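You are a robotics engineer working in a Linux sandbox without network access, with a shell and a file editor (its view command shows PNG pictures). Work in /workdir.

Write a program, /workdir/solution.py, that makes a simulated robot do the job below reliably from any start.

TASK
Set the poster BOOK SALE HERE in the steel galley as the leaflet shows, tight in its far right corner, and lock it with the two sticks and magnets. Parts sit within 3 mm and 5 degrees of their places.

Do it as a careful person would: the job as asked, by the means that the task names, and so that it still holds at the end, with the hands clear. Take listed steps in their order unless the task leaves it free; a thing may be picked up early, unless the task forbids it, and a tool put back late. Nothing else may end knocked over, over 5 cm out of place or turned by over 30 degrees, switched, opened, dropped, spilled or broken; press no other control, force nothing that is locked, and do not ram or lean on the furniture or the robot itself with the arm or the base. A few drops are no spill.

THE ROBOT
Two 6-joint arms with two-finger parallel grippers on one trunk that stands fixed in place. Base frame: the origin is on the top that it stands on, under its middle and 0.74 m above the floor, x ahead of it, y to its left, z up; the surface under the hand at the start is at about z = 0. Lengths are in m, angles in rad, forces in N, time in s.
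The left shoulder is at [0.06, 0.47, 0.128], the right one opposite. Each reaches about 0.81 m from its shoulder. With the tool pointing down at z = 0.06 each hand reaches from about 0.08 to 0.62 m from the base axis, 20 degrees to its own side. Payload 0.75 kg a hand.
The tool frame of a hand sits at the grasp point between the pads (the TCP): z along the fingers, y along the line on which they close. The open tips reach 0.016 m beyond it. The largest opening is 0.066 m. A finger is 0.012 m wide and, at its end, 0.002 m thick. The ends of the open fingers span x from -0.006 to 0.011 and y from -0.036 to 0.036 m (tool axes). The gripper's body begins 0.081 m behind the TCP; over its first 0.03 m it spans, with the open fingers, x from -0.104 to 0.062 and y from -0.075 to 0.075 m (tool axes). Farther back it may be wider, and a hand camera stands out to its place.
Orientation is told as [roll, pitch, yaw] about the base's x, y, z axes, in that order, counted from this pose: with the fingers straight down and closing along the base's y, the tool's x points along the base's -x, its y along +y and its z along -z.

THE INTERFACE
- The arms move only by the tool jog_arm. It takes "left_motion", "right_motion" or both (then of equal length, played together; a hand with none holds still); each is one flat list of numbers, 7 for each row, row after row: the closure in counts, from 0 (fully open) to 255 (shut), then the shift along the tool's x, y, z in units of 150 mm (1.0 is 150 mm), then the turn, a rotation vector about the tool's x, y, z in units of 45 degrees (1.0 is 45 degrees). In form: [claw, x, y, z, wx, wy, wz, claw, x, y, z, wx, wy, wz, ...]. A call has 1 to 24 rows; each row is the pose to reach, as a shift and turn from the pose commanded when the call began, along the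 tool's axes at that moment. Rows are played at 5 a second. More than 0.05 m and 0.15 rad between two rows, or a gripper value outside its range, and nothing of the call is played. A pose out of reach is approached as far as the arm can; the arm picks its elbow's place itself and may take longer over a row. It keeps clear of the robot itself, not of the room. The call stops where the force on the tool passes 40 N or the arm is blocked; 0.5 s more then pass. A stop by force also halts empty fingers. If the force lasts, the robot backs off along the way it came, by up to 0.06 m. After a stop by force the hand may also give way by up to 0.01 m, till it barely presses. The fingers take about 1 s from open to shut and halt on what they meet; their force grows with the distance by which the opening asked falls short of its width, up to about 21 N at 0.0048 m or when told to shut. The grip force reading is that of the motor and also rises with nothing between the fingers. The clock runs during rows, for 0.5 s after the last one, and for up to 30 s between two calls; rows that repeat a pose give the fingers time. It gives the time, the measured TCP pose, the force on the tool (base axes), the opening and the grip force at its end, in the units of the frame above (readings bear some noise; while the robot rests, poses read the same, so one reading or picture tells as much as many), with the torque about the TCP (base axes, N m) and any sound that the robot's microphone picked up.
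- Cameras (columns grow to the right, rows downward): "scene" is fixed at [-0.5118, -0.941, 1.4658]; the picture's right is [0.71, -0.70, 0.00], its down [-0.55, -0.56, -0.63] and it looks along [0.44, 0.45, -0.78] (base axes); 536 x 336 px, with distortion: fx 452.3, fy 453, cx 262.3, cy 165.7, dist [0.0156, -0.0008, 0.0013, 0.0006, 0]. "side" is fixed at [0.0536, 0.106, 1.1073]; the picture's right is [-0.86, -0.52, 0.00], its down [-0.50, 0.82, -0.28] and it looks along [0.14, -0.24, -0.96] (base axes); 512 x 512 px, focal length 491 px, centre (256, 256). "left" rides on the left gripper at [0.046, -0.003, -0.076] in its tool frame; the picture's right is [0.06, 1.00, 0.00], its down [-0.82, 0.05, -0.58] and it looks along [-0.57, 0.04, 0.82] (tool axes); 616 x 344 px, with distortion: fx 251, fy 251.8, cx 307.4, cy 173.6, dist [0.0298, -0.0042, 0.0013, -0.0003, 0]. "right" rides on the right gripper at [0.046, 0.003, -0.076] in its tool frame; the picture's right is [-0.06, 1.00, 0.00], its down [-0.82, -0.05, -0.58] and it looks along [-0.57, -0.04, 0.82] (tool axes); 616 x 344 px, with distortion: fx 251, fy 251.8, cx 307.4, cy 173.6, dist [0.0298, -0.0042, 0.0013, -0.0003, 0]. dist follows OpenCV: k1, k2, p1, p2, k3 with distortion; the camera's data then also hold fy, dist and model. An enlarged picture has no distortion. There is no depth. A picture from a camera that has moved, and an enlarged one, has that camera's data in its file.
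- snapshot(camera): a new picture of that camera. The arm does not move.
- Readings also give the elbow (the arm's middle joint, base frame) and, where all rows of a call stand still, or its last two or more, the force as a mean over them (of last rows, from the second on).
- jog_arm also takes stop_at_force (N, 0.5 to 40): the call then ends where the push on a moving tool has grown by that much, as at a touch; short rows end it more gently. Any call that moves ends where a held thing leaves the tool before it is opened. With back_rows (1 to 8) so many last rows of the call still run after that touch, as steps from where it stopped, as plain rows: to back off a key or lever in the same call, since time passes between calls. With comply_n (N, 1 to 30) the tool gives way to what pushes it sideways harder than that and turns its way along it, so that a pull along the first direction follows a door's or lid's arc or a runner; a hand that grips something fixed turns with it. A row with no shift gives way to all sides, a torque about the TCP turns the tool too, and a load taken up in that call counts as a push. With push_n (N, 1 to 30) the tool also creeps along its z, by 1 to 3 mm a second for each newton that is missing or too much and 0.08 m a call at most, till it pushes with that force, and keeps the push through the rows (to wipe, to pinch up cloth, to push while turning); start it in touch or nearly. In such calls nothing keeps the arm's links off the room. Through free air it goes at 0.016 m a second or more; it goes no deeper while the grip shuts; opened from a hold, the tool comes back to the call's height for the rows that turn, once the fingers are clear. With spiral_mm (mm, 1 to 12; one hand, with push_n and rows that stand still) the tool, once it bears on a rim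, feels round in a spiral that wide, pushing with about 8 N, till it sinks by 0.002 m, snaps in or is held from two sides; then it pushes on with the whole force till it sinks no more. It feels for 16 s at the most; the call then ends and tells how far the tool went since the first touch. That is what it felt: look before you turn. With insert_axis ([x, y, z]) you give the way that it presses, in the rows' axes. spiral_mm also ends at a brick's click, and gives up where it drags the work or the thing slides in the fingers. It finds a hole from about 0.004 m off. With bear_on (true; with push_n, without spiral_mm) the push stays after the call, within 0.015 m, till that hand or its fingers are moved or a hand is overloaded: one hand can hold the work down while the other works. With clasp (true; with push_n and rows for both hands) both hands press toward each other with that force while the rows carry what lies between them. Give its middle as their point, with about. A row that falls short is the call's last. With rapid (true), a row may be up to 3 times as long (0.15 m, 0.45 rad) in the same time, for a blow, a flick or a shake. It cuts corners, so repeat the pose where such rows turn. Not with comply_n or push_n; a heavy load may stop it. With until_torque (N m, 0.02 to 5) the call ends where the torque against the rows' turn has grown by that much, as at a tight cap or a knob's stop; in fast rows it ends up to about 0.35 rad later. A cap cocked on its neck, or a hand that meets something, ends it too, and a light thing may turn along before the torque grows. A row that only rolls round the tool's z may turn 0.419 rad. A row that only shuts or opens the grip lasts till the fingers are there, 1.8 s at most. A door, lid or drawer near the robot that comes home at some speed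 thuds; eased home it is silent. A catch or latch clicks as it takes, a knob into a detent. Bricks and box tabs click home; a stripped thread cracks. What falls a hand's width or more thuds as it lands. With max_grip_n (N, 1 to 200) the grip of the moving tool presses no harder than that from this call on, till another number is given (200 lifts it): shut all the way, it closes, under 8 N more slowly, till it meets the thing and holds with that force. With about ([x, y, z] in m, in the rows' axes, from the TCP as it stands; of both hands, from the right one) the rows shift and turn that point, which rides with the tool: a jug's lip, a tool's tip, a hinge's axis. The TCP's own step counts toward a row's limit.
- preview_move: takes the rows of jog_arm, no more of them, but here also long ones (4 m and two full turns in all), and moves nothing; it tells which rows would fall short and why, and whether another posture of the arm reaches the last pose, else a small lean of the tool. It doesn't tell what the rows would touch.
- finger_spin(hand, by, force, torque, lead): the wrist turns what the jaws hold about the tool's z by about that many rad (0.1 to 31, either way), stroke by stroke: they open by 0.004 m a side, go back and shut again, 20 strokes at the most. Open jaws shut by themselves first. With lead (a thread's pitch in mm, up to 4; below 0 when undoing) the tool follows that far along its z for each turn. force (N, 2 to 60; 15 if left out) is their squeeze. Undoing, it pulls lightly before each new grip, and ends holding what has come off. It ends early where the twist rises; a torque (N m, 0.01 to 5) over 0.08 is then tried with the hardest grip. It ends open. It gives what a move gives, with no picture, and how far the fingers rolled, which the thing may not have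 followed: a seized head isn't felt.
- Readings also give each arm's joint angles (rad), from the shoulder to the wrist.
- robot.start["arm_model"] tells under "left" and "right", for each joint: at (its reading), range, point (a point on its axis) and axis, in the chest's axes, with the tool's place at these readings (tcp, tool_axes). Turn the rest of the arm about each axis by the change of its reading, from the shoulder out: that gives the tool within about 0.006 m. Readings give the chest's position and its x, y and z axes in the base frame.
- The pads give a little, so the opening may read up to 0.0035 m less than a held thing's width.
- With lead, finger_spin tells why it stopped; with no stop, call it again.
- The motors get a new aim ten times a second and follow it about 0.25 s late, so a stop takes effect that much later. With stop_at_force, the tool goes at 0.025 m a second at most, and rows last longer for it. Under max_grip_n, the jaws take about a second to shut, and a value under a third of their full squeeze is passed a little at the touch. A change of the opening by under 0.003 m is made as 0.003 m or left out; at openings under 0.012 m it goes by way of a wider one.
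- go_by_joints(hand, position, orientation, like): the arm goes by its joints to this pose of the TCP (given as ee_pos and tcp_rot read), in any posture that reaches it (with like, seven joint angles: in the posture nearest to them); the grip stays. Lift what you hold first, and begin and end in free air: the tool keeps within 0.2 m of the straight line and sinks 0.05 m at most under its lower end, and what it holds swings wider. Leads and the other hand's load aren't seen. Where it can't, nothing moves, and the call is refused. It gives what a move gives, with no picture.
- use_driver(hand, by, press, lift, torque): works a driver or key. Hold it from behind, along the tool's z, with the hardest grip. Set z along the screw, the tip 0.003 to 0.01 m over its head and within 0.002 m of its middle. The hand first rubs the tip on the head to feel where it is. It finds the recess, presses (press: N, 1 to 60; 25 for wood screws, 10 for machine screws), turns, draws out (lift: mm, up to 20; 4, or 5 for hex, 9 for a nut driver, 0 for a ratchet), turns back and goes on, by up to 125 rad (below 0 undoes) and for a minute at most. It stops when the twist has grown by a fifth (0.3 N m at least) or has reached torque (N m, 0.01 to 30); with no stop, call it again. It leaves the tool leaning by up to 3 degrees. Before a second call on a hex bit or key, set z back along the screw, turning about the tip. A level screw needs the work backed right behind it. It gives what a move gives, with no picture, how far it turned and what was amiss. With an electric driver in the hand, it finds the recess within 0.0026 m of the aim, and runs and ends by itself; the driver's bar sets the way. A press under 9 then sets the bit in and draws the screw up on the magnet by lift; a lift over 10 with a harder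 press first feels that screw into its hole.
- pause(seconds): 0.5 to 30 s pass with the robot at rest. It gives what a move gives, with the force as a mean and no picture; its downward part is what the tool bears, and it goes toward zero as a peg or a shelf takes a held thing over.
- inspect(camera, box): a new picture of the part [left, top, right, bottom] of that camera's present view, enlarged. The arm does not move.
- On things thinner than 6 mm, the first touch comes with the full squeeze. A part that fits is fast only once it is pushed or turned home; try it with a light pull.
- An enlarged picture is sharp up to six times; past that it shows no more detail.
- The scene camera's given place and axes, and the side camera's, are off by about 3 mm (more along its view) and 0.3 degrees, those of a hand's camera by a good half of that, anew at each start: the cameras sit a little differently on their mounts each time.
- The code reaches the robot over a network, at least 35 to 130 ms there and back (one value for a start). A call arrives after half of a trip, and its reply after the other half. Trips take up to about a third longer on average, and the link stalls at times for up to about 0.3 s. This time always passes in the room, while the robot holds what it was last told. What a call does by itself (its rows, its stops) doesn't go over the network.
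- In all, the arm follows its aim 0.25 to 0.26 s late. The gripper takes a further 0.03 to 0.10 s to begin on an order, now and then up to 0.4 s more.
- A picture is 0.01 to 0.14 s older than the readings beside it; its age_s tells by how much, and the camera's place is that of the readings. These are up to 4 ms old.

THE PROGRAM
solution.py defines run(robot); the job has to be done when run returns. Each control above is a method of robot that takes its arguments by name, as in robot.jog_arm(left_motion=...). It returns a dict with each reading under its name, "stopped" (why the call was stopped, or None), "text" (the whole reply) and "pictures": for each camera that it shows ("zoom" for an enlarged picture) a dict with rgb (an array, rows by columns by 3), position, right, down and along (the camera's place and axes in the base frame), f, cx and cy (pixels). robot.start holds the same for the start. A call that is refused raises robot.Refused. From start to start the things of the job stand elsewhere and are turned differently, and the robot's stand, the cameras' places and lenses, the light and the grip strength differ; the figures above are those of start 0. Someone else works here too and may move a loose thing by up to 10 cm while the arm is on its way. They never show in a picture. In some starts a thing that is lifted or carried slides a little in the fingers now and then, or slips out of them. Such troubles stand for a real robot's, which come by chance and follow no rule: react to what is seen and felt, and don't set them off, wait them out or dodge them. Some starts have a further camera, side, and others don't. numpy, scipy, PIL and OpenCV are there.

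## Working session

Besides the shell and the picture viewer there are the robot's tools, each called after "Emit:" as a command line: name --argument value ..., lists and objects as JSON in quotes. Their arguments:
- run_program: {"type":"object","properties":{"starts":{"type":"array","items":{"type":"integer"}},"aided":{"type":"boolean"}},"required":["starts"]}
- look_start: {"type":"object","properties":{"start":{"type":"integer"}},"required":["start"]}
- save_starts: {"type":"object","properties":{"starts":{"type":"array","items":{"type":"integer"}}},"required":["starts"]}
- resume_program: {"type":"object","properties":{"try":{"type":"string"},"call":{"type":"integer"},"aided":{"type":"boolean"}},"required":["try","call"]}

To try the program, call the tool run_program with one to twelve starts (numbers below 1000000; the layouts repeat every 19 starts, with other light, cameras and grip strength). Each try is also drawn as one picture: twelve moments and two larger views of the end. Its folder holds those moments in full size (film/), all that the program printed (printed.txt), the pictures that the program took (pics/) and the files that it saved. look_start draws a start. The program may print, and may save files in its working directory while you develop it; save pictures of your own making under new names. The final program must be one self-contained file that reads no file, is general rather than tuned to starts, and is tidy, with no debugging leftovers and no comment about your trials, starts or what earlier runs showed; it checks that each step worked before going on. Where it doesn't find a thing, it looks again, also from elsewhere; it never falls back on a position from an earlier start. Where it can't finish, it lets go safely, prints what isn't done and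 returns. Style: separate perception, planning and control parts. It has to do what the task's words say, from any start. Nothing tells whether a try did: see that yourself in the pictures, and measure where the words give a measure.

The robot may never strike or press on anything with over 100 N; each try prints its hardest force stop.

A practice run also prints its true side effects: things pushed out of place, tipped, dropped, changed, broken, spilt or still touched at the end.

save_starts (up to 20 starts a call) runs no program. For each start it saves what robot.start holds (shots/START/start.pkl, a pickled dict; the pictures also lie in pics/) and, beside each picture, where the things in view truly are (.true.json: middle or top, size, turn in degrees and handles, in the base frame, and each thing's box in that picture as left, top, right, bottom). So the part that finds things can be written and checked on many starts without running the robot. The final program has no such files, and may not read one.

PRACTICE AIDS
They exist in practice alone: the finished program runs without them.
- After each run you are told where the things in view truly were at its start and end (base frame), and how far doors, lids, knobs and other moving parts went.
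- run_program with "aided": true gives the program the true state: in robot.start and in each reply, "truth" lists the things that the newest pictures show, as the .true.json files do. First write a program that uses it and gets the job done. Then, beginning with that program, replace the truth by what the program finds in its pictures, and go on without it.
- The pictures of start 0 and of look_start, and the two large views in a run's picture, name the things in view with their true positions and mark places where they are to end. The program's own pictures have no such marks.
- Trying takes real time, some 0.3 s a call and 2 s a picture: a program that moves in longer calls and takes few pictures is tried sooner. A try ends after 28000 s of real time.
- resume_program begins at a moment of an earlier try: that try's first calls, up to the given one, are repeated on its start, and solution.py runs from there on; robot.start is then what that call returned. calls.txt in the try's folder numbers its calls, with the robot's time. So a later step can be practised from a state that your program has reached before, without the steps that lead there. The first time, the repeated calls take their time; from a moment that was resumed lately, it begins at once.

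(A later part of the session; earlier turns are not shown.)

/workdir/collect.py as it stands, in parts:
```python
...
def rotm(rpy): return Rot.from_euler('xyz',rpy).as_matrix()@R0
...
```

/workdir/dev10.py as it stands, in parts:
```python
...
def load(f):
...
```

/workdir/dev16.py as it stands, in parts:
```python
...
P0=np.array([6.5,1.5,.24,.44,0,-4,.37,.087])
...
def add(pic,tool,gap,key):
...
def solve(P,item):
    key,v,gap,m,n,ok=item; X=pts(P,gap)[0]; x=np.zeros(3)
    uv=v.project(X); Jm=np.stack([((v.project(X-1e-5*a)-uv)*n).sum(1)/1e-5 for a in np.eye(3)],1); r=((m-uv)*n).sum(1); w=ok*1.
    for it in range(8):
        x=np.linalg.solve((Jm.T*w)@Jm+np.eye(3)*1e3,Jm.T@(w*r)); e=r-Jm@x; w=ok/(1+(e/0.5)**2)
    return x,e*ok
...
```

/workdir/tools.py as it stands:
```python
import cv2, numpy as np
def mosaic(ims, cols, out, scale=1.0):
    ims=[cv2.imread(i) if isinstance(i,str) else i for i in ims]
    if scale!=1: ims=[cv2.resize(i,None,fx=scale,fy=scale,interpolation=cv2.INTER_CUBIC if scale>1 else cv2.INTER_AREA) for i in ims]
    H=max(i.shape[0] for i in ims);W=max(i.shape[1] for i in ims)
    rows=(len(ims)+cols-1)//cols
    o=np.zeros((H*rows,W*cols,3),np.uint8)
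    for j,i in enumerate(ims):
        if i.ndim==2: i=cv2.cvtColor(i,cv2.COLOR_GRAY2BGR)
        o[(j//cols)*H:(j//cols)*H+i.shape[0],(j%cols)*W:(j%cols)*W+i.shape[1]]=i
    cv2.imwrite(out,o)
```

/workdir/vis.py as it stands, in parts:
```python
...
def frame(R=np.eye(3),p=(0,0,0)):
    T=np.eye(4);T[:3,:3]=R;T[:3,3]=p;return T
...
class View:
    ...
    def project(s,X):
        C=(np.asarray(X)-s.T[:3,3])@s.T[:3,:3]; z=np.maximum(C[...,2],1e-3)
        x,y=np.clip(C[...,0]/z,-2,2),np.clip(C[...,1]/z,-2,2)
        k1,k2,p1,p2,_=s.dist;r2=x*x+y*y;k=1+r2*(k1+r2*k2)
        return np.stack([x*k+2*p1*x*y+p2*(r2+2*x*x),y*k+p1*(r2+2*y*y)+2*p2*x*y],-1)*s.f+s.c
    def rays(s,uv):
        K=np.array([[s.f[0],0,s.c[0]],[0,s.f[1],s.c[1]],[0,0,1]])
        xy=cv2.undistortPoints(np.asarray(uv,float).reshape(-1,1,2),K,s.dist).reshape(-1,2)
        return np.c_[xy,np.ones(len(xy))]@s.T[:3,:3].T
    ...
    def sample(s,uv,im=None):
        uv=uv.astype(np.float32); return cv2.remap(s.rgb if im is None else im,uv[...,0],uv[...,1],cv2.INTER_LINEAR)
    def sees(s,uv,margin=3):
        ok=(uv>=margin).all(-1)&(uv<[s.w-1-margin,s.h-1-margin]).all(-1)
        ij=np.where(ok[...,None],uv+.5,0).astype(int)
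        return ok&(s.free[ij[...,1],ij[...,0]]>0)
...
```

```bash
cd /workdir && cat >> dev16.py <<'E'
def res(P):
    R=[solve(P,d) for d in data]; x=np.array([r[0] for r in R])*1e3; e=np.array([r[1] for r in R]); e[:,[12,13,46,47]]=0
    return np.r_[(e/np.sqrt(1+(e/.5)**2)).ravel(),x.mean(0)*5,(P-P0)*[.3,.3,10,10,.3,.3,10,10]]
sol=least_squares(res,P0,diff_step=None,x_scale=[1,1,.02,.02,1,1,.02,.02],max_nfev=15); P=sol.x; print(np.round(P,3).tolist())
R=[solve(P,d) for d in data]; x=np.array([r[0] for r in R])*1e3; e=np.array([r[1] for r in R])
print(x.mean(0),x.std(0)); print(np.median(e,0))
data=[];
for s in range(6):
    log,m,fx=pickle.load(open(f'runs/005_start{s}/log.pkl','rb'))
    for h in('right','left'):
        data=[]
        for l in log:
            if l['hand']!=h: continue
            if l['kind']!='snap': r=l['r']; continue
            p=l['r']['pictures'][h]; v=View(p); 
            if not data: M=None
            tool=frame(rotm(r[h+'_tcp_rot']),r[h+'_ee_pos'])
            st=pickle.load(open(f'shots/{s}/start.pkl','rb')); M=inv(frame(rotm(st[h+'_tcp_rot']),st[h+'_ee_pos']))@View(st['pictures'][h]).T
            if r[h+'_finger_gap']>.06: add(p,v.T@inv(M),r[h+'_finger_gap'],0)
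        x=np.array([solve(P,d)[0] for d in data])*1e3; print(s,h,np.median(x,0),x.std(0))
E
python dev16.py | tail -19
```

```text
 [-0.   -0.57  0.82 -0.08]
 [ 0.    0.    0.    1.  ]]
[7.362, 5.271, 0.196, 0.458, -0.026, -1.68, 0.344, 0.092]
[-0.02  0.05 -0.  ] [1.71 1.31 1.48]
[-0.02  0.    0.    0.    0.    0.    0.    0.01  0.   -0.01  0.    0.   -0.62 -0.1  -0.05  0.04  0.01  0.04  0.01 -0.   -0.01 -0.   -0.   -0.    0.01  0.03  0.01  0.    0.   -0.02 -0.01  0.03  0.02
  0.04 -0.02  0.    0.    0.    0.    0.    0.03  0.    0.    0.    0.    0.01 -0.41 -0.21 -0.04  0.05  0.04  0.04  0.02  0.01  0.    0.03  0.    0.01  0.02  0.01  0.01  0.    0.01 -0.    0.04  0.
  0.01  0.  ]
0 right [-3.66 -0.35  1.54] [0.03 0.01 0.12]
0 left [ 1.36  0.65 -1.23] [0.01 0.01 0.05]
1 right [-2.4  -0.85  0.17] [0.02 0.01 0.04]
1 left [-2.34 -1.31  1.95] [0.02 0.02 0.07]
2 right [ 0.64  0.24 -2.09] [0.03 0.02 0.09]
2 left [-2.35 -2.04  0.36] [0.02 0.02 0.1 ]
3 right [ 0.39 -0.47  0.05] [0.02 0.01 0.05]
3 left [-1.   -0.08 -0.53] [0.01 0.01 0.05]
4 right [-2.55 -1.63  2.49] [0.03 0.03 0.12]
4 left [ 0.09 -1.33  2.75] [0.07 0.02 0.07]
5 right [ 1.76 -2.88  0.46] [0.07 0.03 0.18]
5 left [-1.64 -0.74  1.  ] [0.01 0.01 0.05]
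```

```bash
cd /workdir
cat > dev17.py <<'E'
from shapes import *
from tools import *
import pickle
Z=pickle.load(open('runs/006_start14/zoom.pkl','rb'))
from dev1 import truth
st=pickle.load(open('shots/14/start.pkl','rb'))
u,v=np.meshgrid(np.arange(0,0.44,0.0003),np.arange(0.3,-0.005,-0.0003))
X=np.stack([0.53+v*0.5,-0.015-u,v*0.866],-1); out=np.zeros(u.shape+(3,),np.float32); best=np.zeros(u.shape)
for c,p in Z:
    w=View(p); w.rgb=p['rgb'].astype(np.float32); uv=w.project(X); q=w.sees(uv)*w.f[0]/np.linalg.norm(X-w.T[:3,3],axis=-1)*(2 if c=='side' else 1)
    k=q>best; out[k]=w.sample(uv)[k]; best[k]=q[k]
cv2.imwrite('tmp/a.png',np.clip(out[:,:,::-1]*1.2,0,255))
E
python dev17.py; ls runs runs/00[1-3]*/pics | head -40
```

```text
runs:
002_start5
003_start5
004_start1
005_start0
005_start1
005_start2
005_start3
005_start4
005_start5
006_start10
006_start14
006_start9
007_start10
007_start14

runs/002_start5/pics:
000_left.json
000_left.png
000_right.json
000_right.png
000_scene.json
000_scene.png
000_side.json
000_side.png
003_right.json
003_right.png
005_right.json
005_right.png
008_side.json
008_side.png
009_scene.json
009_scene.png
010_zoom.json
010_zoom.png
011_zoom.json
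011_zoom.png
012_zoom.json
012_zoom.png
013_zoom.json[ WARN:0@7.750] global loadsave.cpp:1063 imwrite_ Unsupported depth image for selected encoder is fallbacked to CV_8U.
```

View /workdir/tmp/a.png

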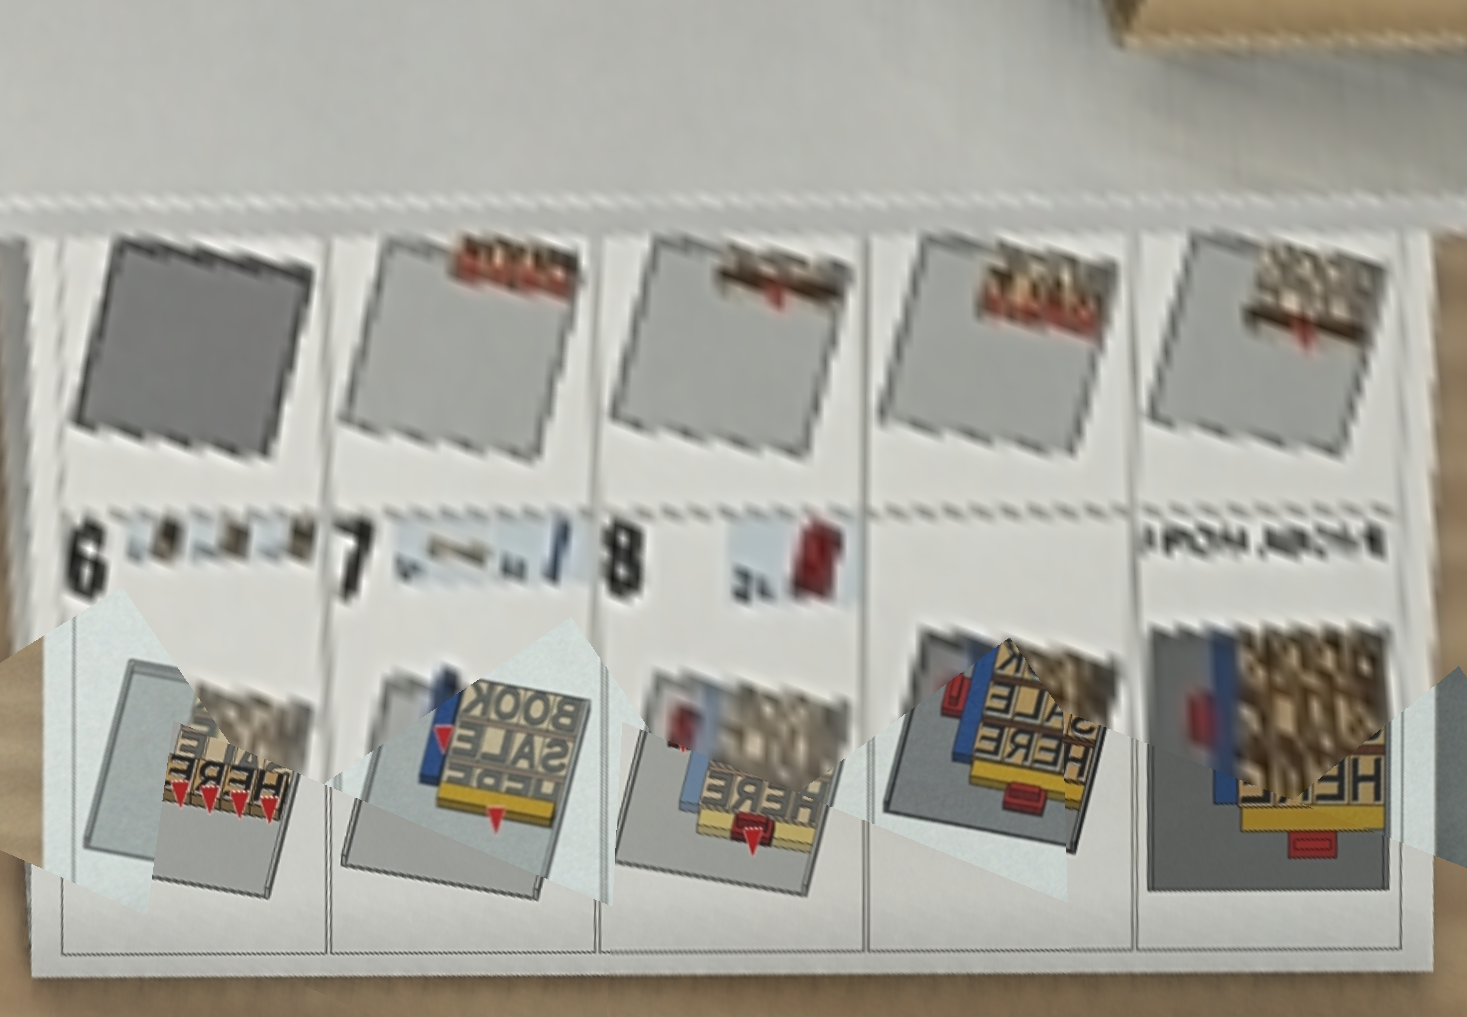

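```bash
cd /workdir && python - <<'E'
import glob,cv2
from tools import *
f=sorted(glob.glob('runs/00[23]_start5/pics/*zoom.png')+glob.glob('runs/00[23]_start5/pics/0[0-9][1-9]_right.png'))
ims=[]
for x in f:
    i=cv2.resize(cv2.imread(x),(240,160)); cv2.putText(i,x[5:8]+x[-14:-4],(2,14),0,.5,(0,0,255),1); ims.append(i)
mosaic(ims,6,'tmp/a.png'); print(len(f))
E
```

```text
23
```

View /workdir/tmp/a.png

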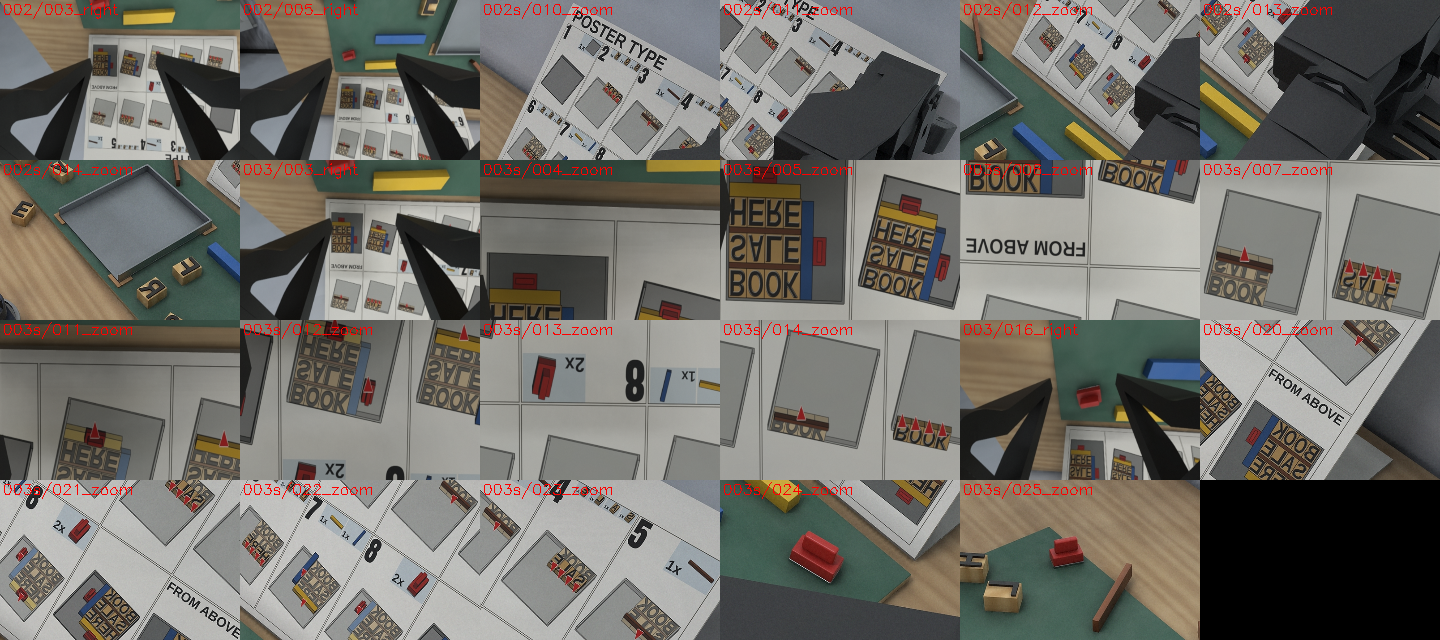

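```bash
cd /workdir && python - <<'E'
import json
from shapes import *
from tools import *
out=[]
for n in('004','005'):
    p=json.load(open(f'runs/003_start5/pics/{n}_zoom.json')); p['rgb']=cv2.imread(f'runs/003_start5/pics/{n}_zoom.png')
    w=View(p); w.rgb=p['rgb'].astype(np.float32)
    c=w.T[:3,3]; nrm=np.array([-.866,0,.5]); d=w.rays([(308,172)])[0]; m=c+d*((np.array([.53,0,0])-c)@nrm)/(d@nrm)
    if n=='004': m0=m
    u,v=np.meshgrid(np.arange(-0.055,0.035,0.0001),np.arange(0.1,-0.005,-0.0001))
    X=m0+np.stack([v*0.5,-u,v*0.866],-1)-0.02*np.array([.5,0,.866]); uv=w.project(X); out.append(w.sample(uv)*w.sees(uv,0)[...,None])
im=np.clip(np.maximum(out[0],out[1])*1.8,0,255).astype(np.uint8); cv2.imwrite('tmp/a.png',im)
E
```

```text
(no output)
```

View /workdir/tmp/a.png

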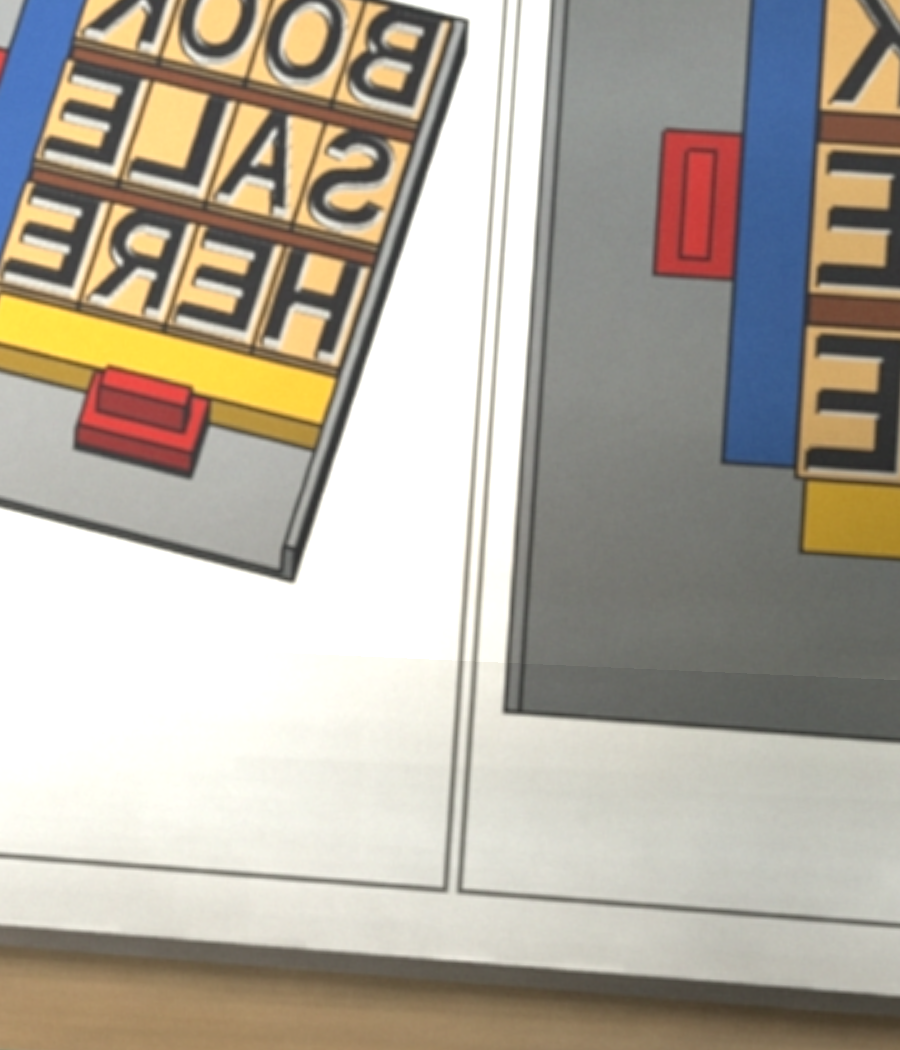

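```bash
cd /workdir && python - <<'E'
import json
from shapes import *
from tools import *
out=[]
for n in('004','005'):
    p=json.load(open(f'runs/003_start5/pics/{n}_zoom.json')); p['rgb']=cv2.imread(f'runs/003_start5/pics/{n}_zoom.png')
    w=View(p); w.rgb=p['rgb'].astype(np.float32)
    c=w.T[:3,3]; nrm=np.array([-.866,0,.5]); d=w.rays([(308,172)])[0]; m=c+d*((np.array([.53,0,0])-c)@nrm)/(d@nrm)
    if n=='004': m0=m
    u,v=np.meshgrid(np.arange(-0.01,0.08,0.0001),np.arange(0.115,0.025,-0.0001))
    X=m0+np.stack([v*0.5,-u,v*0.866],-1)-0.02*np.array([.5,0,.866]); uv=w.project(X); out.append(w.sample(uv)*w.sees(uv,0)[...,None])
im=np.clip(np.maximum(out[0],out[1])*1.8,0,255).astype(np.uint8); cv2.imwrite('tmp/a.png',im)
E
```

```text
(no output)
```

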